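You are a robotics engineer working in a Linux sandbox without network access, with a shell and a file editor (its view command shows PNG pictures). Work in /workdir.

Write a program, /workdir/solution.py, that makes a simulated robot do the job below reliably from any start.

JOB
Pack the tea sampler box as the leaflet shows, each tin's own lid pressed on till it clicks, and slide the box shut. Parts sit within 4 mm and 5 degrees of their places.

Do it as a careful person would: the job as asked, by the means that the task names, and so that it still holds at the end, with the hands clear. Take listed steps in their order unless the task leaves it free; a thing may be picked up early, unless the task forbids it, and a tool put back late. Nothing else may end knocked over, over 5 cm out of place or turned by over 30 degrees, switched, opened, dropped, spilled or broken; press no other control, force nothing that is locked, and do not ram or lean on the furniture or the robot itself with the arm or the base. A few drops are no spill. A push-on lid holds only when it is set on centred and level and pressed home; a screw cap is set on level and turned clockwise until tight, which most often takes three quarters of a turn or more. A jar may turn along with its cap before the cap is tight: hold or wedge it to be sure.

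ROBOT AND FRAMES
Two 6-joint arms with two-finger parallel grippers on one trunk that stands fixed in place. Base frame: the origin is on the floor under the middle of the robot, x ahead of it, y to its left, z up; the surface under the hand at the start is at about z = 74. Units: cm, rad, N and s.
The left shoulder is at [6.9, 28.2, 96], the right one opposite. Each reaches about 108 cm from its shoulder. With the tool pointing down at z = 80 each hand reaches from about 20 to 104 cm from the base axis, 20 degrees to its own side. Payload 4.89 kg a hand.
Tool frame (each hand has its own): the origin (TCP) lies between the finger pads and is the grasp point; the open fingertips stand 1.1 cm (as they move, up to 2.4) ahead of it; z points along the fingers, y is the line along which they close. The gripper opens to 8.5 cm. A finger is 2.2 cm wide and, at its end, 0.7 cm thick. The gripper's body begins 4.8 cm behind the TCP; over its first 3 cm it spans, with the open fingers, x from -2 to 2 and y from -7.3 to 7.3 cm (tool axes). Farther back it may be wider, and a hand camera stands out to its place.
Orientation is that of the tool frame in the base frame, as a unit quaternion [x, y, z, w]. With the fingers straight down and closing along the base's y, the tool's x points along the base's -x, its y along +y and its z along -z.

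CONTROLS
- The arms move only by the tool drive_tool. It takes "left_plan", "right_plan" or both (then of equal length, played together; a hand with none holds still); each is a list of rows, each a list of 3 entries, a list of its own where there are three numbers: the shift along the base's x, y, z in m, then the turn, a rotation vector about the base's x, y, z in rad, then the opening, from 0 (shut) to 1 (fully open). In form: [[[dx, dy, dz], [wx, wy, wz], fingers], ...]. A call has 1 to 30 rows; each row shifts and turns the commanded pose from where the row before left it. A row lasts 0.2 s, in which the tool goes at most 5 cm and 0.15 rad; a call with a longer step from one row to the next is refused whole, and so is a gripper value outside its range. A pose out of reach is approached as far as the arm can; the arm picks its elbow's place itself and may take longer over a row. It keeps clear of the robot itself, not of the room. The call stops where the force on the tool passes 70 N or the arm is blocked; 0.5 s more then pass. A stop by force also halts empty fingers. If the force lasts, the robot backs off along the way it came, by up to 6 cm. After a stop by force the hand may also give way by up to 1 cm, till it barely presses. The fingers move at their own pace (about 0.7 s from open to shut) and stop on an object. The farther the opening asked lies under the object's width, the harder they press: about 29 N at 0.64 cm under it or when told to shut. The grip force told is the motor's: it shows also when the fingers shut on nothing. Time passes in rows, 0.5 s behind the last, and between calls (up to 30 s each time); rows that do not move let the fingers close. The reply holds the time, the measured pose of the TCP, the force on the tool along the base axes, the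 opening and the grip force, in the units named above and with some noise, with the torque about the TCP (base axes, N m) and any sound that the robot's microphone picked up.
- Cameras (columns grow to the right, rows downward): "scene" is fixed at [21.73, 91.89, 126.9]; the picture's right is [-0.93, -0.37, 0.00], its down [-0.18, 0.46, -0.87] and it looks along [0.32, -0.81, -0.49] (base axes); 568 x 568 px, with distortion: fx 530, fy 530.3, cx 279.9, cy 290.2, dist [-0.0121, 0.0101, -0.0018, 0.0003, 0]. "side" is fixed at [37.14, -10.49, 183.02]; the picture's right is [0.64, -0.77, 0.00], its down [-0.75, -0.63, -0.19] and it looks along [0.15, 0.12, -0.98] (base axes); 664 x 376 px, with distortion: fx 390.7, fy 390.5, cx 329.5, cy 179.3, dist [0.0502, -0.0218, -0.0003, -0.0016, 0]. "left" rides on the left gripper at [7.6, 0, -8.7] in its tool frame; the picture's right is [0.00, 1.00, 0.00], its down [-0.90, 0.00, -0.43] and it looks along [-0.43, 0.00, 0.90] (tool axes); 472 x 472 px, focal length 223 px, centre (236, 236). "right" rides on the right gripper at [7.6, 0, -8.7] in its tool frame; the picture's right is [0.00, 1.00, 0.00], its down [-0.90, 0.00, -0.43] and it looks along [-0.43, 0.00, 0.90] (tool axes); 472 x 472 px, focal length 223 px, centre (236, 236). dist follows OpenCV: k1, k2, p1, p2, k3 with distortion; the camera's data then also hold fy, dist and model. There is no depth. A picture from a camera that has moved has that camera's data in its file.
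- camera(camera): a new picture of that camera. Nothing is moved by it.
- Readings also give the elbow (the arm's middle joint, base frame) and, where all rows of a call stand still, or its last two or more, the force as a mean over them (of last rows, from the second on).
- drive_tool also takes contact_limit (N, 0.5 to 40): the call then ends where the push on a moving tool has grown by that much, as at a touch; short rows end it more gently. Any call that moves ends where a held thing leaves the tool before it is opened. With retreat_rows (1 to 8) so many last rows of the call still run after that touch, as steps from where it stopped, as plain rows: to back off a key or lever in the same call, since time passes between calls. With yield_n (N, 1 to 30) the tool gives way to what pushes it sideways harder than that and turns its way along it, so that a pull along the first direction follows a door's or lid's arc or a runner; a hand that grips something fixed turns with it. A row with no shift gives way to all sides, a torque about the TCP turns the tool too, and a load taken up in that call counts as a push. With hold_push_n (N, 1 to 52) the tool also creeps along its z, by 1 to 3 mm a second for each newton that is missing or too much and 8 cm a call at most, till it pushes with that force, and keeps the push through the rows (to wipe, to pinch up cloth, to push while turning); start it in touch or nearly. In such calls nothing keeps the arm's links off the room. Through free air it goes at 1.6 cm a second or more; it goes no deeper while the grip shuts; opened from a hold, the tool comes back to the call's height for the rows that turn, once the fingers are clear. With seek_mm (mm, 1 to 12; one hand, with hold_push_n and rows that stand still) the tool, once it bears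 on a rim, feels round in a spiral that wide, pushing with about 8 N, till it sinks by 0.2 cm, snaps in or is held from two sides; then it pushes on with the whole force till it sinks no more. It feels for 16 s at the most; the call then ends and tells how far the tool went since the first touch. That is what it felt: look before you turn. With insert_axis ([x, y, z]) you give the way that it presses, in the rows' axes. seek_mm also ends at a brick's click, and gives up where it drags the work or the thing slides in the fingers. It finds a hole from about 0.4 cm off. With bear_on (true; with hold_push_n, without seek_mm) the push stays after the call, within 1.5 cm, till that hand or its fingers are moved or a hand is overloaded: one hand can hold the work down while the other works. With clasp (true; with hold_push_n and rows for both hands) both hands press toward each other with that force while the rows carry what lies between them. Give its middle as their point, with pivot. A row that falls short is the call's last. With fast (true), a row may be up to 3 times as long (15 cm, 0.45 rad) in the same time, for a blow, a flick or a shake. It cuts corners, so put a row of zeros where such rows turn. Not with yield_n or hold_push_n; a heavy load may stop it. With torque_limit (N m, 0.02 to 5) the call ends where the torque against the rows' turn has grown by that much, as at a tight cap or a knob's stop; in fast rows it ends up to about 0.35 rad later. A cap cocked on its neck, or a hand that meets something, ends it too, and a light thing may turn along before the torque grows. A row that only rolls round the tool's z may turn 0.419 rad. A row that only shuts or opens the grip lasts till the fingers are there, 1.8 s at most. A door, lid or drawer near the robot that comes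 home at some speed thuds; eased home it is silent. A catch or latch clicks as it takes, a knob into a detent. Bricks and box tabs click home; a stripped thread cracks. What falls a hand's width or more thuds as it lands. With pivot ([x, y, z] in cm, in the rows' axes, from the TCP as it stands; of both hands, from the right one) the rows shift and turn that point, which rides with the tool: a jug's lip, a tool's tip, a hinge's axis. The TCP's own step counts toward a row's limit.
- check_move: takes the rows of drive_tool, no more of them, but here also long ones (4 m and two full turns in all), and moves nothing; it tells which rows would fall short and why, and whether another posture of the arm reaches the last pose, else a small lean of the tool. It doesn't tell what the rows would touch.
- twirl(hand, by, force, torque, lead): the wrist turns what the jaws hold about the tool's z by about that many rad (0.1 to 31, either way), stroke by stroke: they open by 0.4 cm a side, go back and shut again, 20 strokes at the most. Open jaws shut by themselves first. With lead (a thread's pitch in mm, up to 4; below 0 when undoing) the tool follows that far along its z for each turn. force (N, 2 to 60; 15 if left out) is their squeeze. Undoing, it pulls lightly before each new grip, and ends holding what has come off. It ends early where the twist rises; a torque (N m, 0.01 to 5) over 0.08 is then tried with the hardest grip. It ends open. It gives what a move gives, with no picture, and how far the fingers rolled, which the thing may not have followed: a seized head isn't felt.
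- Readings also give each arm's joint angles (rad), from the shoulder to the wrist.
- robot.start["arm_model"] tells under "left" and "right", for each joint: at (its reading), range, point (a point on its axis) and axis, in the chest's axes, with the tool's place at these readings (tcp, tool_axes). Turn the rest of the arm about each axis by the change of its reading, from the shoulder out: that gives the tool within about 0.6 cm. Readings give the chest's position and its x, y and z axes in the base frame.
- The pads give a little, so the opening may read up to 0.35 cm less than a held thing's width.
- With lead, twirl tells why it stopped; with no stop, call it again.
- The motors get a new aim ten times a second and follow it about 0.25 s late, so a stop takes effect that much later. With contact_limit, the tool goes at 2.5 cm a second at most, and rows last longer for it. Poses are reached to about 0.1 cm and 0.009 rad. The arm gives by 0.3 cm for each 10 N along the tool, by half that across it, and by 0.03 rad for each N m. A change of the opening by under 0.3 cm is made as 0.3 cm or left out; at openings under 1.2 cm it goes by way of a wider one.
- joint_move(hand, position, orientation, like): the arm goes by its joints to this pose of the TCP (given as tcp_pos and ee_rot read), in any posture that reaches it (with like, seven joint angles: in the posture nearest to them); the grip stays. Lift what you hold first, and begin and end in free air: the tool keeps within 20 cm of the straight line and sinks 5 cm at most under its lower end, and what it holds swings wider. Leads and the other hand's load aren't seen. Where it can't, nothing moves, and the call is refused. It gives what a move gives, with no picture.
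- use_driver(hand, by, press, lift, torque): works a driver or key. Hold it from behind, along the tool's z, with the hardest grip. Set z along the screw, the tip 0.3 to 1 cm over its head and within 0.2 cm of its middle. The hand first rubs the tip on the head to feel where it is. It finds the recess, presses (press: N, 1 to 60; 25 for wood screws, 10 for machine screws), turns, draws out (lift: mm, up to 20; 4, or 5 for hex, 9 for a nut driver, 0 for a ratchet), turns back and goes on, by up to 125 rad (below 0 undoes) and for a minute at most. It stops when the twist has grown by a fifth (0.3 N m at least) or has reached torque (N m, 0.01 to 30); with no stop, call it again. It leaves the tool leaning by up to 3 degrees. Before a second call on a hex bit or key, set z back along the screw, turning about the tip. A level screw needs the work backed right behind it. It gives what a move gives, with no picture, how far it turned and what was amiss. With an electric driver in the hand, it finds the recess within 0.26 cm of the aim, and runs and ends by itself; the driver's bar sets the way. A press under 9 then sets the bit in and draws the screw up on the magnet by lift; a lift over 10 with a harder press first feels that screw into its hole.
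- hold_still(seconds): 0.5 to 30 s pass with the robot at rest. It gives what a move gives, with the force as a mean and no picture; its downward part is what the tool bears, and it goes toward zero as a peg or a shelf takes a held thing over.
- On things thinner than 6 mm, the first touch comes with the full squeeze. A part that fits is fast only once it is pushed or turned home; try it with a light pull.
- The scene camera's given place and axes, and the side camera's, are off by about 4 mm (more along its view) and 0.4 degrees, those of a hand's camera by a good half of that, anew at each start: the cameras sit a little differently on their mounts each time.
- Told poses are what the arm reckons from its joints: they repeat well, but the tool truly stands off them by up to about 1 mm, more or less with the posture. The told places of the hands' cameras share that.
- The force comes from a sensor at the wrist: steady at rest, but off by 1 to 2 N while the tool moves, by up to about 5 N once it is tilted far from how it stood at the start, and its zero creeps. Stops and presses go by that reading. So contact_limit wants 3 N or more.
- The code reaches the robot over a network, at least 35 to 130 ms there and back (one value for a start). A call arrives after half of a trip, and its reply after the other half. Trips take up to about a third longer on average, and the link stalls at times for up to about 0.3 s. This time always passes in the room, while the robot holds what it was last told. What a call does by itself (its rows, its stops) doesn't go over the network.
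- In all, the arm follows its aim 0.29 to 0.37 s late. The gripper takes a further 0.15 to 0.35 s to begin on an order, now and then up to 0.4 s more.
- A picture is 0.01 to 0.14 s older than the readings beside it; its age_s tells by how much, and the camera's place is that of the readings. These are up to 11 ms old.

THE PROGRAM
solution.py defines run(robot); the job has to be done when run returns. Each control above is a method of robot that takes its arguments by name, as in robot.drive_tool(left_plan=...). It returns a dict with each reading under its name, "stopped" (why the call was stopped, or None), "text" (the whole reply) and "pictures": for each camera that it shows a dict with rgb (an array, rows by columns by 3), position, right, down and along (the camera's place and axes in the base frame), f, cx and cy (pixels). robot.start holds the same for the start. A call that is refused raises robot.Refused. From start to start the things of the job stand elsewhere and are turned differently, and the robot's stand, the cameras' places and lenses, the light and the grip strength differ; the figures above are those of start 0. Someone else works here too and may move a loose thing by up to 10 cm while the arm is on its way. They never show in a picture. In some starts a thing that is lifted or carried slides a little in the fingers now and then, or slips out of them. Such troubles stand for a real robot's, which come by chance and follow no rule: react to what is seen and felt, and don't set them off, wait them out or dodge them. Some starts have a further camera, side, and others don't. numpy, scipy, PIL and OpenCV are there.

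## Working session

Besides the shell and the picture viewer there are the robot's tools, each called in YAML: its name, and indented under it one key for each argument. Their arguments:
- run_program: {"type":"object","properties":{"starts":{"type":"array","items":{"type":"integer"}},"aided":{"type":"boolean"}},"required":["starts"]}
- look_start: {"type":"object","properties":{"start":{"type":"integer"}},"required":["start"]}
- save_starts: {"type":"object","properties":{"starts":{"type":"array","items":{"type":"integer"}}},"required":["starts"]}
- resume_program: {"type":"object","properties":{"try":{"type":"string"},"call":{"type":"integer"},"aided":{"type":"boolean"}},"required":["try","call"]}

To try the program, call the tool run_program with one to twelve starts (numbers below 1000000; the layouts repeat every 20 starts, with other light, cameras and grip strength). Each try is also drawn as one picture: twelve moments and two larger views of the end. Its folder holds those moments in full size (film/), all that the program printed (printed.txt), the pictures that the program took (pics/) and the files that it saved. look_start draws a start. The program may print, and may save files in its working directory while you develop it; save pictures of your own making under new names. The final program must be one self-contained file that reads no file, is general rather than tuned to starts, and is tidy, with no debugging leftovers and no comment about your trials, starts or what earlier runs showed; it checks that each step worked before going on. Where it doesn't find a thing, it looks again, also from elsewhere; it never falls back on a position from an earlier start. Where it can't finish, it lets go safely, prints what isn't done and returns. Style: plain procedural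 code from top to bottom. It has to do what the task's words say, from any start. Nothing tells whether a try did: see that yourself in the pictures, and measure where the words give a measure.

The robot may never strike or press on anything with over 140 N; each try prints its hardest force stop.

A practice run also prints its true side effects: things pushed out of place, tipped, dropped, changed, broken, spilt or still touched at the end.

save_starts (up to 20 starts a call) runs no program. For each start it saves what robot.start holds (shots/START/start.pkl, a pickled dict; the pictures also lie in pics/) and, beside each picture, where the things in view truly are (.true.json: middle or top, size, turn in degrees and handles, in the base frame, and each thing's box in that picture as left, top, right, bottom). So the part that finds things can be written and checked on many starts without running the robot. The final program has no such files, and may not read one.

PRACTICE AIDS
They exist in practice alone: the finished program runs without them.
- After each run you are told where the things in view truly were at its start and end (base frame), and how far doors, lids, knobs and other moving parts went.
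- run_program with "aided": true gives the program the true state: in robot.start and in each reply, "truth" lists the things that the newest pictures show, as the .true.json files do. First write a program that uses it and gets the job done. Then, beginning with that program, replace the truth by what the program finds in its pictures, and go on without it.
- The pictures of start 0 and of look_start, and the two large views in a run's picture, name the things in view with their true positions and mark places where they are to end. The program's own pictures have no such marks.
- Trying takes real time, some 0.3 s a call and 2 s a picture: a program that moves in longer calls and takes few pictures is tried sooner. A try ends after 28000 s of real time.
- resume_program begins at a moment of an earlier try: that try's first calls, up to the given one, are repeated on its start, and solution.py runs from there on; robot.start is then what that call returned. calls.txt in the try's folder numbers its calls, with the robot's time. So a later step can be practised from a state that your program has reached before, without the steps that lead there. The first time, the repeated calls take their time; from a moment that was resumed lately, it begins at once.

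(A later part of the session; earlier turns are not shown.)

```bash
cd /workdir && cat src/c_arm.py
```

```text
# ---------------------------------------------------------------- moving

def tool_pose(job, hand):
    pose = frame(*job.now[hand + "_tcp_pos"])
    pose[:3, :3] = Rotation.from_quat(job.now[hand + "_ee_rot"]).as_matrix()
    return pose


def opening(job, hand):
    return job.now[hand + "_gripper_width"]


def posture(hand, tool):
    """The angle of the arm's last joint, which turns 175 degrees either way, and the arm's leeway: it must not reach
    too far or too near, nor point the tool along the elbow's axis, where the wrist locks."""
    wrist = backed(tool, WRIST_LENGTH)[:3, 3] - np.multiply(SHOULDER, (1, SIDE[hand], 1))
    azimuth = np.arctan2(wrist[1], wrist[0]) + SIDE[hand] * np.arcsin(min(1.0, ARM_OFFSET / np.hypot(*wrist[:2])))
    normal = np.array([-np.sin(azimuth), np.cos(azimuth), 0])
    ahead, bend = unit(np.cross(tool[:3, 2], normal)), np.linalg.norm(np.cross(tool[:3, 2], normal))
    span = np.linalg.norm(np.cross(wrist - WRIST_OFFSET * ahead, normal))
    other = wrist[:2] + (0, SIDE[hand] * (2 * SHOULDER[1] - 6))
    near = min(span - LEAST_SPAN, np.hypot(*wrist[:2]) - LEAST_RADIUS, np.hypot(*other) - LEAST_RADIUS - 7)
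    return np.degrees(np.arctan2(-ahead @ tool[:3, 1], -ahead @ tool[:3, 0])), min(ARM_LENGTH - span, 4 * near, 40 * (bend - 0.38))


def wrist_angle(hand, tool):
    return posture(hand, tool)[0]


def within_reach(hand, tool):
    angle, spare = posture(hand, tool)
    return abs(angle) < 171.5 and spare > 1.5


def way(hand, a, b, shares):
    """Poses on the straight way from a to b, turning the way round that the wrist can."""
    yaw, turn = heading(a), wrap(heading(b) - heading(a))
    turn += 360.0 * round((wrist_angle(hand, b) - wrist_angle(hand, a) - turn) / 360.0)
    first, last = (np.r_[pose[:3, 3], difference(tool_at(0, 0, 0, heading(pose)), pose)[1]] for pose in (a, b))
    return [nudge(first + share * (last - first)) @ tool_at(0, 0, 0, yaw + share * turn) for share in shares]


def difference(a, b):
    """The shift (cm) and the turn (rad) from pose a to pose b, along the base's axes."""
    return b[:3, 3] - a[:3, 3], Rotation.from_matrix(b[:3, :3] @ a[:3, :3].T).as_rotvec()


def stretch(hand, a, b, step):
    """Poses, one a row, from a to b; long ways begin and end slowly."""
    poses = way(hand, a, b, np.linspace(0, 1, 9))
    turn = 8 * max(np.linalg.norm(turn) for _, turn in map(difference, poses, poses[1:]))
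    count = max(1, int(np.ceil(max(np.linalg.norm(b[:3, 3] - a[:3, 3]) / step, turn / 0.14))))
    speeds = [0.5] + [1.0] * (count - 1) + [0.5] if count > 2 and step > 1 else [1.0] * count
    return way(hand, a, b, np.cumsum(speeds) / sum(speeds))


def route(job, hand, goals, step):
    poses = [job.aim[hand]]
    for goal in goals:
        if not np.allclose(goal, poses[-1]):
            poses += stretch(hand, poses[-1], goal, step)
    return poses[1:] or poses


def rows_along(job, hand, chain):
    return {hand + "_plan": [[(shift / 100).tolist(), turn.tolist(), job.fingers[hand] / FULL_OPENING]
                             for shift, turn in map(difference, chain, chain[1:])]}


def can_come_in(job, hand, tool):
    """Asks the robot whether the hand can come to this pose along its fingers."""
    chain = way(hand, job.aim[hand], backed(tool, 11.0), np.linspace(0, 1, 12)) + [tool]
    return "every row is in reach" in job.robot.check_move(**rows_along(job, hand, chain))["text"]


def play(job, hand, poses, **options):
    """Drives a hand through the poses. Returns why it stopped, or None."""
    for first in range(0, len(poses), 30):
        chain = [job.aim[hand]] + poses[first:first + 30]
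        job.now = job.robot.drive_tool(**rows_along(job, hand, chain), **options)
        stopped = job.now["stopped"]
        job.clicked |= "snap" in str(job.now.get("heard"))
        job.aim[hand] = halted_aim(chain, tool_pose(job, hand)) if stopped else chain[-1]
        grip = job.grips[hand]
        if grip and ("left the tool" in str(stopped) or opening(job, hand) < max(grip.width - 0.5, 0.4 * grip.width)):
            job.aim[hand] = tool_pose(job, hand)
            job.grips[hand], job.loose[grip.name] = None, job.aim[hand] @ grip.pose
            raise Trouble(f"the {grip.name} slipped out of the fingers")
        if "left the tool" in str(stopped):
            ahead = first + int(np.argmin([np.linalg.norm(twist(job.aim[hand], pose)) for pose in chain[1:]]))
            return play(job, hand, route(job, hand, [poses[ahead]], 1.5) + poses[ahead + 1:], **options)
        if stopped:
            return stopped
    return None


def halted_aim(poses, reached):
    """Where on its rows the commanded pose was left by a stop."""
    fine = [a @ nudge(share * twist(a, b)) for a, b in zip(poses, poses[1:]) for share in np.linspace(0, 1, 21)]
    gaps = [np.linalg.norm(np.concatenate(difference(pose, reached)) * [1, 1, 1, 5, 5, 5]) for pose in fine]
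    return fine[int(np.argmin(gaps))] if min(gaps) < 0.3 else reached


def move(job, hand, *goals, step=4.0):
    """Through free air; the hand has to arrive."""
    for _ in range(3):
        stopped = play(job, hand, route(job, hand, goals, step))
        if stopped:
            raise Trouble(f"the {hand} hand was stopped: {stopped}")
        shift, turn = difference(tool_pose(job, hand), goals[-1])
        if np.linalg.norm(shift) < 0.3 and np.linalg.norm(turn) < 0.02:
            return
        rest(job, hand)
        job.aim[hand], goals = tool_pose(job, hand), goals[-1:]
    raise Trouble(f"the {hand} hand cannot reach its goal")


def rest(job, hand):
    play(job, hand, [job.aim[hand]])


def settle(job, hand, goal, within=0.04):
    """Ends a move in free air by taking out what the joints' dead band leaves."""
    move(job, hand, goal, step=2.0)
    for _ in range(4):
        shift = goal[:3, 3] - tool_pose(job, hand)[:3, 3]
        if np.linalg.norm(shift[:2]) < within:
            break
        play(job, hand, [frame(*(0.6 * shift)) @ job.aim[hand]])
        job.aim[hand] = frame(*(-0.3 * shift)) @ job.aim[hand]


def feel(job, hand, *goals, limit=4.0, step=0.4):
    """Moves gently until it touches something. Returns how far it then is from the last goal, else zero."""
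    if play(job, hand, route(job, hand, goals, step), contact_limit=limit):
        return float(np.linalg.norm(tool_pose(job, hand)[:3, 3] - goals[-1][:3, 3]))
    return 0.0


def set_fingers(job, hand, width):
    job.fingers[hand] = float(np.clip(width, 0.0, FULL_OPENING))
    play(job, hand, [job.aim[hand]] * 3)
    return opening(job, hand)


def let_go(job, hand, more=0.5):
    """Opens the fingers a little and draws back along them."""
    grip, job.grips[hand] = job.grips[hand], None
    if grip:
        job.loose[grip.name] = tool_pose(job, hand) @ grip.pose
    set_fingers(job, hand, opening(job, hand) + more)
    play(job, hand, route(job, hand, [backed(job.aim[hand], 5.0)], 1.5))


def things(job, but=None):
    """The poses and shapes of all that is known to be on the table."""
    found = [(job.box, FILLED_BOX), (job.rack, RACK), (job.leaflet, LEAFLET_ROOM)]
    found += [(pose, PARTS[name].seen) for name, pose in job.loose.items() if name != but]
    found += [(job.box @ pose, PARTS[name].seen) for name, pose in job.packed.items() if name != but]
    return [(pose, thing) for pose, thing in found if pose is not None]


def gaps(points, others, enough=3.0):
    """Each point's distance, up to enough, from the things; below zero inside one."""
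    least = np.full(len(points), enough)
    for pose, thing in others:
        low, high = thing.blocks[:, 0::2], thing.blocks[:, 1::2]
        local = (points - pose[:3, 3]) @ pose[:3, :3]
        near = ((local > low.min(0) - enough) & (local < high.max(0) + enough)).all(1)
        outside = np.maximum(low - local[near, None], local[near, None] - high)
        distances = np.linalg.norm(np.maximum(outside, 0), axis=2) + np.minimum(outside.max(2), 0)
        least[near] = np.minimum(least[near], distances.min(1))
    return least


def gap(points, others, enough=3.0):
    return gaps(points, others, enough).min()


def leaflet_gap(job, points):
    return gap(points, [] if job.leaflet is None else [(job.leaflet, LEAFLET_ROOM)])


def inland(job, points):
    """How far points lie within the outline of all that stood on the table at first, where there is surely table."""
    return -(points[:, :2] @ job.ground[:, :2].T + job.ground[:, 2]).max(1)


def bulk(job, hand):
    """Points of the hand and of what it holds, in the tool's frame."""
    grip, points = job.grips[hand], hand_shape(job.fingers[hand]).edges[::3, :3]
    return np.vstack([points, apply(grip.pose, corners_of(PARTS[grip.name].seen))]) if grip else points


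def detour(job, grip, start, end):
    """A corner for the way from start to end that keeps the carried part from passing over the box and other parts."""
    offset = apply(grip.pose, PARTS[grip.name].middle)
    first, last = apply(start, offset), apply(end, offset)
    others = np.array([pose[:2, 3] for pose in job.loose.values() if pose is not None] + [(0, 0)])

    def cost(corner):
        points = np.vstack([np.linspace(first, corner, 20), np.linspace(corner, last, 20)])
        over_parts = np.linalg.norm(points[:, None, :2] - others, axis=2).min(1) < 5.0
        over_walls = (np.abs(apply(inverse(job.box), points)[:, :2]) < (14.0, 8.7)).all(1)
        weights = 1 + 3 * over_parts + 6 * over_walls + 3 * np.maximum(0.0, 6.0 - inland(job, points))
        blocked = leaflet_gap(job, points - (0, 0, 3)) < 3.0
        return weights[1:] @ np.linalg.norm(np.diff(points, axis=0), axis=1) + 1000 * blocked

    corners = [(first + last) / 2] + [last + point for radius in (7, 11, 16) for point in circle(radius, 0, 24)[:, :3]]
    corner = min(corners, key=cost)
    before, after = np.linalg.norm(corner - first), np.linalg.norm(last - corner)
    pose = way(grip.hand, start, end, [before / (before + after + 1e-6)])[0]
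    return frame(*(corner - apply(pose, offset))[:2]) @ pose


def untangle(job, hand):
    """If the wrist has flipped over, takes the arm back to the posture in which it began."""
    if job.now[hand + "_joint angles"][5] < 0.2:
        job.now = job.robot.joint_move(hand=hand, position=[45.0, SIDE[hand] * 35.0, job.table[hand] + 35.0],
                                       orientation=[0.0, 1.0, 0.0, 0.0], like=job.robot.start[hand + "_joint angles"])
        job.aim[hand] = tool_pose(job, hand)


def travel(job, hand, goal):
    """Up, across above the things on the table and clear of the leaflet, and down."""
    untangle(job, hand)
    points, grip = bulk(job, hand), job.grips[hand]
    for height in job.table[hand] + (CLEAR_HEIGHT if grip else CLEAR_HEIGHT + 3) + np.arange(0, 24, 3):
        start, end = (raised(pose, max(0.0, height - apply(pose, points)[:, 2].min())) for pose in (job.aim[hand], goal))
        goals = [start, detour(job, grip, start, end), end] if grip else [start, end]
        swept = np.vstack([apply(pose, points) for a, b in zip(goals, goals[1:]) for pose in way(hand, a, b, np.linspace(0, 1, 9))])
        sag = max(0.0, height - 0.3 - swept[:, 2].min())
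        if leaflet_gap(job, swept + (0, 0, sag)) > 1.3:
            break
    move(job, hand, *[raised(pose, sag) for pose in goals], goal, step=3.0 if grip else 4.5)


def park(job, hand, busy=np.eye(4)):
    """Takes a hand out of the way; further ahead if the other one will be busy near its usual place."""
    usual, further = (tool_at(x, SIDE[hand] * y, job.table[hand] + 32.0) for x, y in ((36, 48), (70, 54)))
    goal = usual if apart(usual, busy) > 30 else further
    if apart(job.aim[hand], goal) > 1:
        travel(job, hand, goal)


def take_on(job, hand, place):
    """Gives the work at a place to this hand."""
    park(job, OTHER[hand], place)
    job.worker = hand
    return hand


def hand_cost(job, hand, place):
    """Favours the hand on that side of the table and the one that is at work already."""
    return max(0.0, -SIDE[hand] * place[1, 3] - 6) / 12 + 0.4 * (hand != job.worker)


def hand_for(job, place):
    return take_on(job, "left" if place[1, 3] > 0 else "right", place)
```

```bash
cd /workdir && cat src/d_vision.py src/h_run.py
```

```text
# ---------------------------------------------------------------- seeing

def camera_pose(picture):
    axes = np.array([picture["right"], picture["down"], picture["along"]], float).T
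    pose = frame(*picture["position"])
    pose[:3, :3] = Rotation.from_matrix(axes).as_matrix()
    return pose


def take(job, hand):
    """A picture from a hand's camera, with the tool's pose and opening at that moment."""
    picture = job.robot.camera(camera=hand)["pictures"][hand]
    return SimpleNamespace(hand=hand, rgb=cv2.GaussianBlur(np.asarray(picture["rgb"], np.float32), (0, 0), 0.7),
                           tool=camera_pose(picture) @ inverse(job.told_mount[hand]), width=opening(job, hand),
                           f=picture["f"], centre=np.array([picture["cx"], picture["cy"]]) - 0.5)


def eye(job, view):
    return view.tool @ job.mount[view.hand]


def pixels(view, points):
    """Where points in the camera's frame show."""
    return view.centre + view.f * points[..., :2] / np.maximum(points[..., 2:], 0.1)


def sample(image, at):
    at = np.asarray(at, np.float32)
    return cv2.remap(image, at[..., 0], at[..., 1], cv2.INTER_CUBIC, borderMode=cv2.BORDER_REPLICATE)


def hidden(origin, points, blocks):
    """Which points the blocks hide from an eye at origin."""
    rays = origin - points
    rays[np.abs(rays) < 1e-9] = 1e-9
    low = (blocks[None, :, 0::2] + 0.04 - points[:, None]) / rays[:, None]
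    high = (blocks[None, :, 1::2] - 0.04 - points[:, None]) / rays[:, None]
    enter, leave = np.minimum(low, high).max(2), np.maximum(low, high).min(2)
    return ((leave > enter) & (leave > 0) & (enter < 1)).any(1)


def in_sight(job, view, points, covers=()):
    """Which points (base frame) the picture shows. Covers are the poses and shapes of things that may be in the way."""
    camera = eye(job, view)
    at = pixels(view, apply(inverse(camera), points))
    seen = (at.min(1) > 5) & (at.max(1) < len(view.rgb) - 6)
    for pose, blocks in [(view.tool, gripper_blocks(view.width))] + [(pose, thing.blocks) for pose, thing in covers]:
        seen &= ~hidden(apply(inverse(pose), camera[:3, 3]), apply(inverse(pose), points), blocks)
    return seen


def edges_in_sight(job, view, thing, pose, covers=()):
    points = thing.edges[:, :3]
    seen = in_sight(job, view, apply(pose, points), [(pose, thing), *covers])
    if thing.outline:
        beyond = 2 * points - apply(inverse(pose), eye(job, view)[:3, 3])
        seen &= ~hidden(beyond, points, thing.blocks) | (thing.edges[:, 6] != ANY_STEP)
    return thing.edges[seen]


def find_edges(view, to_camera, edges, reach):
    """Looks across each edge for its step in colour or its thin line. Returns the pixel, the normal and a weight."""
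    at = pixels(view, apply(to_camera, edges[:, :3]))
    along = unit(pixels(view, apply(to_camera, edges[:, :3] + 0.02 * edges[:, 3:6])) - at)
    normal = along[:, ::-1] * [1, -1]
    offsets = np.arange(-reach - 2, reach + 2.01, 0.25)
    across = at[:, None] + offsets[None, :, None] * normal[:, None]
    profile = sum(sample(view.rgb, across + k * along[:, None]) for k in (-1.2, 0, 1.2)) / 3
    change, offsets = profile[:, 8:-4] - profile[:, 4:-8], offsets[7:-7]
    steps = np.linalg.norm(change, axis=2) * ((change.sum(2) <= 0) | (edges[:, 6:] != DARK_ON_LEFT))
    lines = np.sqrt(np.maximum(((profile[:, 6:-6] - profile[:, :-12]) * (profile[:, 6:-6] - profile[:, 12:])).sum(2), 0))
    slope = np.where(edges[:, 6:] == THIN_LINE, 2 * lines, steps)
    before, middle, after = slope[:, :-2], slope[:, 1:-1], slope[:, 2:]
    score = np.where((middle > before) & (middle >= after), middle * np.exp(-0.85 * (offsets / reach) ** 2), 0)
    best = np.arange(len(at)), score.argmax(1)
    vertex = (before[best] - after[best]) / (2 * (before[best] - 2 * middle[best] + after[best]) - 1e-6)
    found = at + (offsets[best[1]] + 0.25 * np.clip(vertex, -0.5, 0.5))[:, None] * normal
    return found, normal, np.where(score[best] > 2.5, np.minimum(1.0, middle[best] / 14), 0) ** 2


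def align(terms, layout, spread, reaches, guess=0.0):
    """Finds the unknowns that lay edges onto pictures. Terms are pairs of a view and edges; layout(unknowns) gives
    each term's transform into its camera. Returns the unknowns and, for each term, which edges are confirmed."""
    spread = np.array(spread, float)
    x = np.zeros(len(spread)) + guess
    for reach in reaches:
        found = [find_edges(view, to_camera, edges, reach)
                 for (view, edges), to_camera in zip(terms, layout(x * spread))]
        strength = np.concatenate([weights for _, _, weights in found])

        def misses(trial):
            return np.concatenate([((pixels(view, apply(to_camera, edges[:, :3])) - at) * normal).sum(1) for
                                   (view, edges), to_camera, (at, normal, _) in zip(terms, layout(trial * spread), found)])

        slopes = np.stack([(misses(x + step) - misses(x)) / 0.01 for step in 0.01 * np.eye(len(x))], 1)
        for _ in range(5):
            miss = misses(x)
            weighted = slopes.T * strength / (1 + (miss / (0.28 * reach)) ** 2)
            x = x - np.linalg.solve(weighted @ slopes + 0.5 * np.eye(len(x)), weighted @ miss + 0.5 * x)
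    confirmed = (np.abs(misses(x)) < 0.8) & (strength > 0.1)
    return x * spread, np.split(confirmed, np.cumsum([len(edges) for _, edges in terms])[:-1])


def fit(job, views, thing, pose, spread, reaches=(4, 2.5, 1.5), covers=()):
    """Refines a thing's pose. Spread tells how far each shift and turn (rad), in its own frame, may be off.
    Returns the pose and the share of its edges that the pictures confirm."""
    terms = [(view, edges_in_sight(job, view, thing, pose, covers)) for view in views]
    terms = [(view, edges) for view, edges in terms if len(edges) >= 6]
    if not terms:
        return pose, 0.0
    to_cameras = [inverse(eye(job, view)) @ pose for view, _ in terms]
    step, confirmed = align(terms, lambda x: [to_camera @ nudge(x) for to_camera in to_cameras], spread, reaches)
    return pose @ nudge(step), float(np.concatenate(confirmed).mean())


def fit_widely(job, views, thing, pose, spread, offsets, covers=(), head_start=0.08):
    """The best of several fits that begin at these offsets from the pose; the pose itself is given a head start."""
    trials = [fit(job, views, thing, pose @ offset, spread, (5, 3, 1.5), covers) for offset in [np.eye(4), *offsets]]
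    return max(trials, key=lambda trial: trial[1] + head_start * (trial is trials[0]))


def viewpoint(point, height, yaw, ahead=9.0):
    """The tool pose whose camera, that high above the point, sees it so many degrees ahead of straight down."""
    return tool_at(*point[:2], point[2] + height - 8.7, yaw) @ frame(x=height * np.tan(np.radians(ahead)) - 7.6)


def look(job, hand, tool):
    """Takes a picture from this pose, or from as near to it as the arm reaches."""
    towards_ease = unit(np.array([50, SIDE[hand] * 30, tool[2, 3]]) - tool[:3, 3])
    tools = [frame(*(distance * towards_ease)) @ tool for distance in range(30)]
    attempt(job, travel, hand, next((tool for tool in tools if posture(hand, tool)[1] > 3.0), tool))
    rest(job, hand)
    return take(job, hand)


def calibrate_on_fingers(job, hand, views):
    """Works out how the camera sits on its hand from the open fingers."""
    terms, mount = [(view, OPEN_PADS) for view in views], job.told_mount[hand]
    trials = [align(terms, lambda x: [inverse(mount @ nudge(x))] * len(terms), MOUNT_SPREAD, (5, 3.5, 2.5, 1.5),
                    [a, b, 0, 0, 0, 0]) for a in (0, -1, 1) for b in (0, -1, 1)]
    job.mount[hand] = mount @ nudge(max(trials, key=lambda trial: np.mean(trial[1]))[0])


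def calibrate_on_box(job, hand, views):
    """Refines that with several sights of the empty box. Returns the share of its edges that are confirmed."""
    mount, box = job.mount[hand], job.box
    terms = [(view, OPEN_PADS) for view in views] * 2
    terms += [(view, edges_in_sight(job, view, EMPTY_BOX, box)) for view in views]

    def layout(x):
        to_camera = inverse(mount @ nudge(x[:6]))
        placed = box @ nudge([*x[6:9], 0, 0, x[9]])
        return [to_camera] * 2 * len(views) + [to_camera @ inverse(view.tool) @ placed for view in views]

    x, confirmed = align(terms, layout, MOUNT_SPREAD + [1.0, 1.0, 1.0, 0.05], (4, 2.5, 1.5, 1.5))
    job.mount[hand], job.box = mount @ nudge(x[:6]), box @ nudge([*x[6:9], 0, 0, x[9]])
    job.table[hand] = job.box[2, 3]
    return float(np.concatenate(confirmed[-len(views):]).mean())


# ---------------------------------------------------------------- the job

INSERTS = {"long": insert_long_divider, "short": insert_short_divider, "tin": insert_tin, "cap": insert_cap,
           "scoop": insert_scoop, "lid": insert_lid}


def put_in(job, grip):
    kind = PARTS[grip.name].kind
    for _ in range(4):
        if kind != "lid" and not present(job, grip):
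            follow_box(job, grip.hand)
        elif INSERTS[kind](job, grip):
            let_go(job, grip.hand, RELEASES[kind])
            look_over(job, grip.hand, grip.name)
            return
    raise Trouble(f"the {grip.name} does not go in")


def pack(job, name):
    """Brings one part to its seat. If it slips, is moved or ends up askew, it is looked for and taken again."""
    for count in range(12):
        if name in job.lost:
            relocate(job, name)
        try:
            if scoop_needs_sliding(job, name):
                slide_scoop(job, name)
            elif in_place(job, name, 1.0 if count < 3 else 1.33):
                if PARTS[name].kind == "cap":
                    press_cap(job, name)
                job.packed[name] = inverse(job.box) @ job.loose.pop(name)
                return
            elif lid_in_grooves(job, name):
                push_lid(job, name)
            elif (wall := wall_at_lying_tin(job, name)) is not None:
                lift_lying_tin(job, name, wall)
            elif grip := fetch(job, name):
                put_in(job, grip)
        except Trouble as trouble:
            print(f"Trying again: {trouble}.")
            job.lost.add(name)
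            attempt(job, free_hands)
    raise Trouble(f"cannot pack the {name}")


def attempt(job, step, *details):
    """Does a step whose failure must not end the job."""
    try:
        step(job, *details)
    except (Trouble, job.robot.Refused) as trouble:
        print(f"Going on although {trouble}.")


def begin(robot):
    job = SimpleNamespace(robot=robot, now=robot.start, clicked=False, box=None, rack=None, leaflet=None, ground=None, grey={},
                          table=dict.fromkeys(HANDS, 74.0), fingers=dict.fromkeys(HANDS, FULL_OPENING),
                          grips=dict.fromkeys(HANDS), worker=HANDS[1], misses={hand: [] for hand in HANDS}, nudged=[],
                          loose=dict.fromkeys(ORDER), lost=set(ORDER), packed={})
    job.aim = {hand: tool_pose(job, hand) for hand in HANDS}
    job.told_mount = {hand: inverse(job.aim[hand]) @ camera_pose(robot.start["pictures"][hand]) for hand in HANDS}
    job.mount = dict(job.told_mount)
    return job


def run(robot):
    job = begin(robot)
    try:
        survey(job, [0.0, -6.0, 5.0])
        mark_out_table(job)
        for hand in HANDS:
            calibrate(job, hand)
        for name in ORDER:
            if name in (ORDER[0], ORDER[-1]):
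                make_room_for_lid(job)
            pack(job, name)
    except Exception as trouble:
        print(f"Giving up: {trouble}.")
        attempt(job, free_hands)
    for hand in HANDS:
        attempt(job, park, hand)
    missing = [name for name in ORDER if name not in job.packed]
    print("Not packed: " + ", ".join(missing) + "." if missing else "The box is packed and shut.")
```

```bash
cd /workdir && cat src/e_search.py
```

```text
# ---------------------------------------------------------------- finding things

def clear_at(job, view, at):
    """1 for the pixels (a 2-d array of them) that lie in the picture and clear of the fingers."""
    coarse = np.stack(np.meshgrid(*[np.arange(0, len(view.rgb), 4.0)] * 2), -1)
    rays = np.dstack([(coarse - view.centre) / view.f, np.ones(coarse.shape[:2])])
    clear = in_sight(job, view, apply(eye(job, view), 30 * rays.reshape(-1, 3))).reshape(coarse.shape[:2])
    return cv2.remap(np.uint8(clear), at[..., 0] / 4, at[..., 1] / 4, cv2.INTER_NEAREST)


def from_above(job, view, xs, ys, z):
    """The picture laid onto a level grid at height z, and where on it the view is clear."""
    camera = eye(job, view)
    points = apply(inverse(camera), np.stack(np.broadcast_arrays(xs[:, None], ys[None, :], z), -1))
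    at = pixels(view, points).astype(np.float32)
    blur = 0.4 * view.f * (xs[1] - xs[0]) / (camera[2, 3] - z)
    return sample(cv2.GaussianBlur(view.rgb, (0, 0), blur), at), clear_at(job, view, at)


def edge_map(job, views, xs, ys, z):
    """The edges at height z on which the views agree, as complex numbers with twice the edge's direction."""
    total, count = 0, 0
    for view in views:
        image, clear = from_above(job, view, xs, ys, z)
        along_x, along_y = np.gradient(image, axis=(0, 1))
        field = -((along_x + 1j * along_y) ** 2).sum(2)
        total, count = total + clear * field / (np.abs(field) + 60), count + clear
    return gaussian_filter(total / (count + 0.2), 1.0).astype(np.complex64)


def search(job, views, thing, area, count, turn=360.0):
    """The likeliest poses of a thing that stands on the table within an area (x0, x1, y0, y1), with their scores."""
    table = job.table[views[0].hand]
    edges = thing.edges[(np.abs(thing.edges[:, 5]) < 0.5) & (thing.edges[:, 2] > 0.2) & (thing.edges[:, 6] != THIN_LINE)]
    edges = edges[::1 + len(edges) // 120]
    places, ways, levels = edges[:, 0] + 1j * edges[:, 1], edges[:, 3] + 1j * edges[:, 4], np.round(2 * edges[:, 2]) / 2
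    pad = int(4 * np.abs(places).max()) + 2
    xs, ys = (np.arange(low - pad / 4, high + pad / 4, 0.25) for low, high in (area[:2], area[2:]))
    maps = {level: edge_map(job, views, xs, ys, table + edges[levels == level, 2].mean()) for level in set(levels)}
    yaws = np.linspace(0, turn, max(1, int(np.radians(turn) * pad / 3)), endpoint=False)
    scores = []
    for spin in np.exp(1j * np.radians(yaws)):
        cells = np.round(4 * np.c_[(spin * places).real, (spin * places).imag]).astype(int)
        scores.append(sum((maps[level][pad + i:i - pad:2, pad + j:j - pad:2] * np.complex64(np.conj(spin * way) ** 2)).real
                          for (i, j), way, level in zip(cells, ways, levels)) / len(edges))
    scores = np.array(scores)
    peaks = np.argwhere((scores == maximum_filter(scores, (7, 9, 9), mode=("wrap", "nearest", "nearest"))) & (scores > 0.05))
    peaks = sorted(peaks, key=lambda peak: -scores[tuple(peak)])[:count]
    return [(frame(xs[pad + 2 * i], ys[pad + 2 * j], table, yaws[k]), scores[k, i, j]) for k, i, j in peaks]


def best_fit(job, views, thing, area, turn=360.0):
    """The pose of a thing within an area, and how sure it is (0 to 1)."""
    best = None, 0.0
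    for pose, score in search(job, views, thing, area, 3, turn):
        pose, support = fit(job, views, thing, pose, [0.5, 0.5, 0, 0, 0, 0.05 * (turn > 0)])
        best = max(best, (pose, (score + support) / 2), key=itemgetter(1))
    return best


def around(pose, reach):
    x, y = pose[:2, 3]
    return x - reach, x + reach, y - reach, y + reach


def colours_at(job, view, points):
    points = points[in_sight(job, view, points)]
    return sample(view.rgb, pixels(view, apply(inverse(eye(job, view)), points))[None])[0] if len(points) else points


def tint(job, views, pose, z):
    """The colour on top of a round thing in the view with the least glare, and the share of it that glare leaves."""
    points = apply(pose, np.vstack([circle(radius, z, 12)[:, :3] for radius in (0.6, 1.0, 1.4)]))
    seen = [colours_at(job, view, points) / job.grey[view.hand] for view in views]
    colours = [np.median(colours, 0) for colours in seen if len(colours) > 0.6 * len(points)] or [np.ones(3)]
    colour = min(colours, key=min) + 0.03
    return np.log(colour[[0, 2]] / colour[1]), min(1.0, (0.62 / colour.min()) ** 2)


def mismatch(name, colour, strength):
    """How far a colour is from that of the named tin or cap; another one's is about 1 away."""
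    return np.linalg.norm(colour - strength * np.array(COLOURS[name])) / (0.25 if name.endswith("tin") else 0.9)


def over_box(job, pose, point=(0, 0, 0)):
    x, y, _ = np.abs(apply(inverse(job.box) @ pose, point))
    return x < 12.5 and y < 7.2


def find_round_things(job, views, names):
    """Shares out the round things in the views among the named tins and caps."""
    spots = []
    for kind, thing, z in (("tin", TIN, TIN_HEIGHT - 0.5), ("cap", CAP, CAP_HEIGHT)):
        for pose, score in search(job, views, thing, WORK_AREA, 40, 0.0):
            if score > 0.33 and not over_box(job, pose):
                spot = next((spot for spot in spots if any(apart(pose, seen[0]) < 3.5 for seen in spot.values())), None)
                if spot is None:
                    spots.append(spot := {})
                spot.setdefault(kind, (pose, score, *tint(job, views, pose, z)))
    costs = np.zeros((len(names), len(spots) + len(names)))
    for row, name in enumerate(names):
        for column, spot in enumerate(spots):
            if name[-3:] in spot:
                _, score, colour, strength = spot[name[-3:]]
                least = 0.25 if name.endswith("tin") else 0.42
                costs[row, column] = min(0.0, least - score + 0.4 * mismatch(name, colour, strength) ** 2)
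    return {names[row]: spots[column][names[row][-3:]][0]
            for row, column in zip(*linear_sum_assignment(costs)) if costs[row, column] < 0}


def find_loose_things(job, views):
    """Updates the places of the loose parts that stand upright on the table or in the rack. Returns their names."""
    found = find_round_things(job, views, [name for name in job.loose if name in COLOURS])
    racked = [name for name in DIVIDERS if name in job.loose and (job.rack is None or name not in job.lost)]
    if racked:
        rack, sure = best_fit(job, views, rack_shape(racked), WORK_AREA if job.rack is None else around(job.rack, 12))
        if sure > 0.5:
            job.rack = rack
            found.update({name: rack @ rack_place(name) for name in racked})
    for name in {"scoop", "sliding lid"} & set(job.loose):
        pose, sure = best_fit(job, views, PARTS[name].seen, WORK_AREA)
        if sure > 0.5 and not over_box(job, pose):
            found[name] = pose
    job.loose.update(found)
    return set(found)


def find_box(job, views, area):
    """Once parts hide the marks on its floor, the box's ends are told apart by how it stood before."""
    pose, sure = best_fit(job, views, EMPTY_BOX if job.box is None else FILLED_BOX, area)
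    if sure > 0.5:
        turned = job.box is not None and abs(wrap(yaw_of(pose) - yaw_of(job.box))) > 90
        job.box = pose @ frame(yaw=180.0 * turned)
    return sure > 0.5


def find_leaflet(job, views):
    """It leans back behind the box. Its foot is found first, then its sides."""
    foot, sure = best_fit(job, views, LEAFLET, (job.box[0, 3], WORK_AREA[1], -45, 45))
    if sure > 0.5:
        foot = foot @ frame(yaw=180.0 * (foot[0, 0] < 0))
        job.leaflet = fit_widely(job, views, LEAFLET, foot, [0.5, 0.5, 0, 0, 0, 0.02], [frame(y=y) for y in range(-7, 8)])[0]


def overview(job, hand, shift):
    """Pictures of this hand's half of the table."""
    park(job, OTHER[hand])
    job.fingers[hand] = FULL_OPENING
    return [look(job, hand, tool_at(x + shift, SIDE[hand] * (y - shift), job.table[hand] + 35.0))
            for x, y in ((78, 24), (64, 33), (50, 20), (37, 32))]


def table_colour(job, views):
    points = np.array([(x, y, job.table[views[0].hand]) for x in range(45, 75, 2) for y in range(-35, 36, 2)])
    return np.median(np.vstack([colours_at(job, view, points) for view in views]), 0)


def survey(job, shifts):
    """Finds the box, the leaflet and the loose parts, looking again from elsewhere while one is missing."""
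    views = []
    for shift in shifts:
        for hand in HANDS:
            own = overview(job, hand, shift)
            if hand not in job.grey:
                calibrate_on_fingers(job, hand, own)
                job.grey[hand] = table_colour(job, own)
            views += own
        if not find_box(job, views, WORK_AREA):
            continue
        if job.leaflet is None:
            find_leaflet(job, views)
        job.lost = set(job.loose) - find_loose_things(job, views)
        if not job.lost:
            break
    if job.box is None:
        raise Trouble("cannot find the box")


def mark_out_table(job):
    points = [apply(pose, corners_of(thing)) for pose, thing in things(job) if pose is not job.leaflet]
    points += [] if job.leaflet is None else [apply(job.leaflet, LEAFLET.edges[:, :3])]
    job.ground = ConvexHull(np.vstack(points)[:, :2]).equations


def calibrate(job, hand):
    park(job, OTHER[hand])
    centre = apply(job.box, (0, 0, 3.0))
    for turn in (0, 30):
        views = [look(job, hand, viewpoint(centre, height, yaw + turn)) for height, yaw in ((36, 0), (24, 80), (24, -80), (22, 0))]
        if find_box(job, views[:1], around(job.box, 12)) and calibrate_on_box(job, hand, views) > 0.7:
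            return
        centre = apply(job.box, (0, 0, 3.0))
    raise Trouble("cannot measure the box")


def refind_box(job, views, covers=()):
    """Follows the small shifts of the box, as this hand reckons its place. Returns whether it is still there."""
    box = raised(job.box, job.table[views[0].hand] - job.box[2, 3])
    offsets = [frame(x, y) for x, y in ((0.6, 0), (-0.6, 0), (0, 0.6), (0, -0.6))]
    box, support = fit_widely(job, views, FILLED_BOX, box, [0.5, 0.5, 0, 0, 0, 0.03], offsets, covers, 0.04)
    if support > 0.55:
        job.box = box
    return support > 0.55


def follow_box(job, hand):
    """Looks from higher up for the box when it has been moved."""
    views = [look(job, hand, viewpoint(apply(job.box, (0, 0, RIM)), height, heading(job.aim[hand]))) for height in (24, 32)]
    if not (find_box(job, views, around(job.box, 12)) and refind_box(job, views)):
        raise Trouble("the box is not where it was")


# ---------------------------------------------------------------- finding a part that lies askew

VOXEL = 0.25


def paint_in(job, view, name):
    """How much each pixel has a colour of this part: a tin's or cap's paint or tea, or else light wood."""
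    colours = view.rgb / job.grey[view.hand] + 0.03
    hues = np.log(colours[..., ::2] / colours[..., 1:2]) @ (1, 1j)

    def likeness(colour, spread):
        ratios = hues / complex(*colour)
        return np.float32(np.clip(1.3 * ratios.real, 0, 1) * np.exp(-(np.angle(ratios) / spread) ** 2))

    if name in COLOURS:
        return np.maximum(likeness(COLOURS[name], 0.5), likeness(COLOURS[name[:-3] + "cap"], 0.5))
    if name == "sliding lid":
        return likeness(DARK_WOOD, 0.6)
    return likeness(LIGHT_WOOD, 0.25) * np.float32(np.clip(5 * colours[..., 1] - 1, 0, 1))


def edge_field(job, views, corner, size, known):
    """For each cell of a block of space, a matrix M such that d M d tells how well the views agree on an edge along d,
    and how well they agree on the part's paint. Cells on known things are left empty, cells inside speak against edges."""
    points = corner + VOXEL * np.indices(size, np.float32).reshape(3, -1).T
    field, paint, count = np.zeros((len(points), 3, 3), np.float32), 0.0, 0.5
    for view in views:
        camera = eye(job, view)
        local = apply(inverse(camera), points).astype(np.float32)
        at = pixels(view, local).astype(np.float32).reshape(size[0], -1, 2)
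        along_y, along_x = np.gradient(cv2.GaussianBlur(view.rgb, (0, 0), 0.6), axis=(0, 1))
        doubled = ((along_x + 1j * along_y) ** 2).sum(2)
        doubled /= np.abs(doubled) + 30
        doubled = (sample(np.float32(doubled.real), at) + 1j * sample(np.float32(doubled.imag), at)).ravel()
        cos, sin, clear = np.cos(np.angle(doubled) / 2), np.sin(np.angle(doubled) / 2), clear_at(job, view, at).ravel()
        normal = unit(np.c_[cos, sin, -(cos * local[:, 0] + sin * local[:, 1]) / local[:, 2]])
        for sign, vectors in ((1, np.cross(normal, unit(local))), (-1, normal)):
            vectors = np.float32(vectors @ camera[:3, :3].T * np.sqrt(np.abs(doubled) * clear)[:, None])
            field += sign * vectors[:, :, None] * vectors[:, None, :]
        paint = paint + clear * sample(view.paint, at).ravel()
        count = count + clear
    field, paint = field / np.float32(np.maximum(count, 3))[:, None, None], paint / np.maximum(count, 3)
    for (margin, value), (pose, thing) in product(((0.25, 0.0), (-0.15, -0.5)), known):
        local = apply(inverse(pose), points)
        near = np.flatnonzero(((local > corners_of(thing).min(0) - 0.3) & (local < corners_of(thing).max(0) + 0.3)).all(1))
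        for block in thing.blocks:
            inside = near[((local[near] > block[0::2] - margin) & (local[near] < block[1::2] + margin)).all(1)]
            field[inside], paint[inside] = value * np.eye(3), 0.0
    return SimpleNamespace(corner=corner, edges=field.reshape(*size, 3, 3), paint=paint.reshape(size))


def pose_scores(field, edges, marks, turns, places):
    """How well the field bears out edges and marks of paint, for many poses at once. The upper ones count most."""
    scores = []
    for first in range(0, len(turns), 5000):
        turned = np.float32(turns[first:first + 5000].as_matrix()).transpose(0, 2, 1)
        points, ways = np.float32(np.vstack([edges[:, :3], marks[:, :3]])) @ turned, np.float32(edges[:, 3:6]) @ turned
        cells = np.round((points + places[first:first + 5000, None] - field.corner) / VOXEL).astype(int)
        inside = ((cells >= 0) & (cells < field.paint.shape)).all(2)
        on_edges, on_marks = np.split((cells * inside[..., None]).transpose(2, 0, 1), [len(edges)], axis=2)
        values = np.hstack([np.einsum("pei,peij,pej->pe", ways, field.edges[tuple(on_edges)], ways),
                            (field.paint[tuple(on_marks)] - 0.3) * marks[:, 3]])
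        scores.append((values * inside * np.clip(1 + points[..., 2] / 2, 0.2, 1.5) - (cells[..., 2] < -2)).mean(1))
    return np.concatenate(scores)


def spread_out(places, scores, size, each):
    """The indices of the best few in each cube of this size, the best first."""
    order = np.argsort(-scores)
    _, cubes = np.unique(np.floor(places[order] / size) @ (1e6, 1e3, 1), return_inverse=True)
    by_cube = np.argsort(cubes, kind="stable")
    ranks = np.arange(len(order)) - np.searchsorted(cubes[by_cube], cubes[by_cube])
    return order[np.sort(by_cube[ranks < each])]


def likely_poses(field, part, count):
    """Lays the part's edges at random onto the strongest edges in the field, then improves the best of those poses."""
    chance = np.random.default_rng(0)
    edges = part.whole.edges[chance.permutation(len(part.whole.edges))[:70]] - [*part.middle, 0, 0, 0, 0]
    marks = PAINT[part.kind] - [*part.middle, 0]
    cells = np.argwhere(((field.edges ** 2).sum((3, 4)) > 0.05) & (field.paint > 0))
    if len(cells) < 30:
        return []
    strengths, ways = np.linalg.eigh(field.edges[tuple(cells.T)])
    promise = strengths[:, 2] * np.minimum(gaussian_filter(field.paint, 4)[tuple(cells.T)], 0.25)
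    seeds = chance.choice(spread_out(cells, promise, 8, 40)[:2500], 200000)
    own, seen = edges[chance.integers(len(edges), size=len(seeds))], ways[seeds, :, 2]
    turns = (Rotation.from_rotvec(seen * chance.uniform(-np.pi, np.pi, (len(seeds), 1)))
             * Rotation.from_rotvec(np.pi * unit(own[:, 3:6] + seen * chance.choice((-1, 1), (len(seeds), 1)))))
    places = field.corner + VOXEL * cells[seeds] - turns.apply(own[:, :3])
    best = spread_out(places, pose_scores(field, edges, marks, turns, places), 1.0, 8)[:600]
    turns, places, size = turns[best], places[best], np.abs(edges[:, :3]).max()
    scores = pose_scores(field, edges, marks, turns, places)
    for scatter in np.linspace(0.3, 0.04, 150):
        tried_turns = Rotation.from_rotvec(chance.normal(0, scatter / size, places.shape)) * turns
        tried_places = places + chance.normal(0, 0.7 * scatter, places.shape)
        tried = pose_scores(field, edges, marks, tried_turns, tried_places)
        better = tried > scores
        turns = Rotation.from_quat(np.where(better[:, None], tried_turns.as_quat(), turns.as_quat()))
        places[better], scores[better] = tried_places[better], tried[better]
    return [nudge(np.r_[places[index], turns[index].as_rotvec()]) for index in spread_out(places, scores, 1.0, 1)[:count]]


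def paint_share(job, views, name, pose, covers):
    """How much of a part at this pose shows its colour where it should."""
    marks = PAINT[PARTS[name].kind]
    points, found = apply(pose, marks[marks[:, 3] > 0, :3]), [np.zeros(5)]
    for view in views:
        seen = in_sight(job, view, points, [(pose, PARTS[name].whole), *covers])
        found.append(sample(view.paint, pixels(view, apply(inverse(eye(job, view)), points))[None])[0][seen])
    return np.concatenate(found).mean()


def laid_flat(name, pose, level):
    """The nearest pose in which the part rests on a level surface, and which of its axes then points up."""
    part, up = PARTS[name], pose[2, :3]
    pose = pose @ frame(yaw=np.degrees(np.arctan2(up[1], up[0])) * (name in COLOURS))
    axis = np.abs(pose[2, :3]).argmax()
    faces = ConvexHull(part.whole.edges[:, :3] - part.middle).equations
    underside = faces[np.argmax(faces[:, axis] * np.sign(pose[2, axis]) / faces[:, 3]), :3]
    upright, middle = -pose[:3, :3] @ underside, apply(pose, part.middle)
    pose = nudge([0, 0, 0, *np.pi * unit(upright + (0, 0, 1))]) @ nudge([0, 0, 0, *np.pi * upright]) @ pose
    shift = middle - apply(pose, part.middle)
    return frame(*shift[:2], level - apply(pose, corners_of(part.seen))[:, 2].min()) @ pose, np.eye(3)[axis]


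def weigh(job, views, name, pose, known, up=None):
    """Fits a part near a pose, freely or as resting with its axis up. Returns how believable the result is, and its pose.
    It should show its edges and its paint, and neither hover nor reach into other things."""
    part, table = PARTS[name], job.table[views[0].hand]
    spread = [0.3, 0.3, 0.3, 0.1, 0.1, 0.1] if up is None else np.r_[0.3 - 0.27 * up, 0.003 + 0.1 * up]
    pose, support = fit(job, views, part.whole, pose, spread, (3, 2, 1.5), known)
    seen = np.mean([len(edges_in_sight(job, view, part.whole, pose, known)) for view in views]) / len(part.whole.edges)
    paint = paint_share(job, views, name, pose, known)
    points = apply(pose, np.vstack([part.whole.edges[:, :3], part.middle]))
    neighbour = gap(points, known)
    room = min(neighbour, points[:, 2].min() - table)
    sunk = np.mean(gaps(0.7 * points + 0.3 * points[-1], known) < 0.05)
    doubt = max(0.0, abs(room) - 0.3) / 2 + (up is None) * (0.02 + 0.06 * (neighbour > 0.4))
    doubt += 3 * max(0.0, 0.12 - paint) + max(0.0, sunk - 0.3)
    return 2 * (support - 0.5) * seen + min(paint, 0.5) / 2 - doubt, pose


def find_askew(job, views, name, place):
    """How believable the best pose is for a part that lies anyhow near a place, and that pose."""
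    part, table = PARTS[name], job.table[views[0].hand]
    known = [(pose, thing) for pose, thing in things(job, name) if apart(pose, place) < 36]
    for view in views:
        view.paint = paint_in(job, view, name)
    field = edge_field(job, views, np.array([place[0, 3] - 14, place[1, 3] - 14, table + 0.3]), (112, 112, 44), known)
    poses = [middle @ frame(*-part.middle) for middle in likely_poses(field, part, 20)]
    poses += [pose for pose, _ in search(job, views, part.seen, around(place, 12), 4, 360.0 * (name not in COLOURS))]
    poses += [job.box @ seat for seat in part.seats[:1] if over_box(job, place)]
    poses += [job.box @ frame(x, 0, LEDGE) for x in np.arange(0.7, 22, 0.5) if part.kind == "lid" and apart(place, job.box) < 25]
    trials = [weigh(job, views, name, pose, known) for pose in poses]
    flips = [frame(*part.middle, pitch=pitch, roll=roll) @ frame(*-part.middle)
             for pitch in (0, 180) for roll in (0, 180)[:1 if name in COLOURS else 2]]
    for changes, count in ((flips, 4), ([frame(x) for x in (-1.0, -0.5, 0.5, 1.0)], 2)):
        for (_, pose), change in product(sorted(trials, key=itemgetter(0))[-count:], changes):
            trials.append(weigh(job, views, name, pose @ change, known))
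            pose, up = laid_flat(name, trials[-1][1], table + FLOOR * over_box(job, pose, part.middle))
            trials.append(weigh(job, views, name, pose, known, up))
    return max(trials, key=itemgetter(0), default=(0.0, None))


def look_around(job, place):
    """Close views of a place from all sides, steep and slanting by turns."""
    hand = hand_for(job, place)
    point, job.fingers[hand] = (*place[:2, 3], job.table[hand] + 2), FULL_OPENING
    ahead = -wrist_angle(hand, tool_at(*point))
    tools = [viewpoint(point, height, ahead + turn, slant)
             for turn, (height, slant) in zip(np.linspace(-150, 150, 8), cycle([(23, 14), (19, 32)]))]
    return [look(job, hand, tool) for tool in tools if leaflet_gap(job, apply(tool, bulk(job, hand))) > 2]


def relocate(job, name):
    """Looks over the whole table, then closely wherever the part may be."""
    last = job.loose[name]
    survey(job, [0.0])
    grid = np.array(list(product(range(WORK_AREA[0] + 14, WORK_AREA[1], 18), range(WORK_AREA[2] + 12, WORK_AREA[3], 18))))
    places = [frame(x, y) for x, y in grid[inland(job, grid) > -12]]
    places.sort(key=lambda place: apart(place, job.box if last is None else last))
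    best = 0.0, None
    for count, place in enumerate([job.loose[name]] * (name not in job.lost) + [last] * (last is not None) + places):
        views = look_around(job, place)
        if len(views) >= 3:
            refind_box(job, views)
            best = max(best, find_askew(job, views, name, place), key=itemgetter(0))
        if best[0] > max(0.25, 0.36 - 0.04 * count):
            break
    if best[0] < 0.25:
        raise Trouble(f"cannot find the {name}")
    job.loose[name] = best[1]
    job.lost.discard(name)
```

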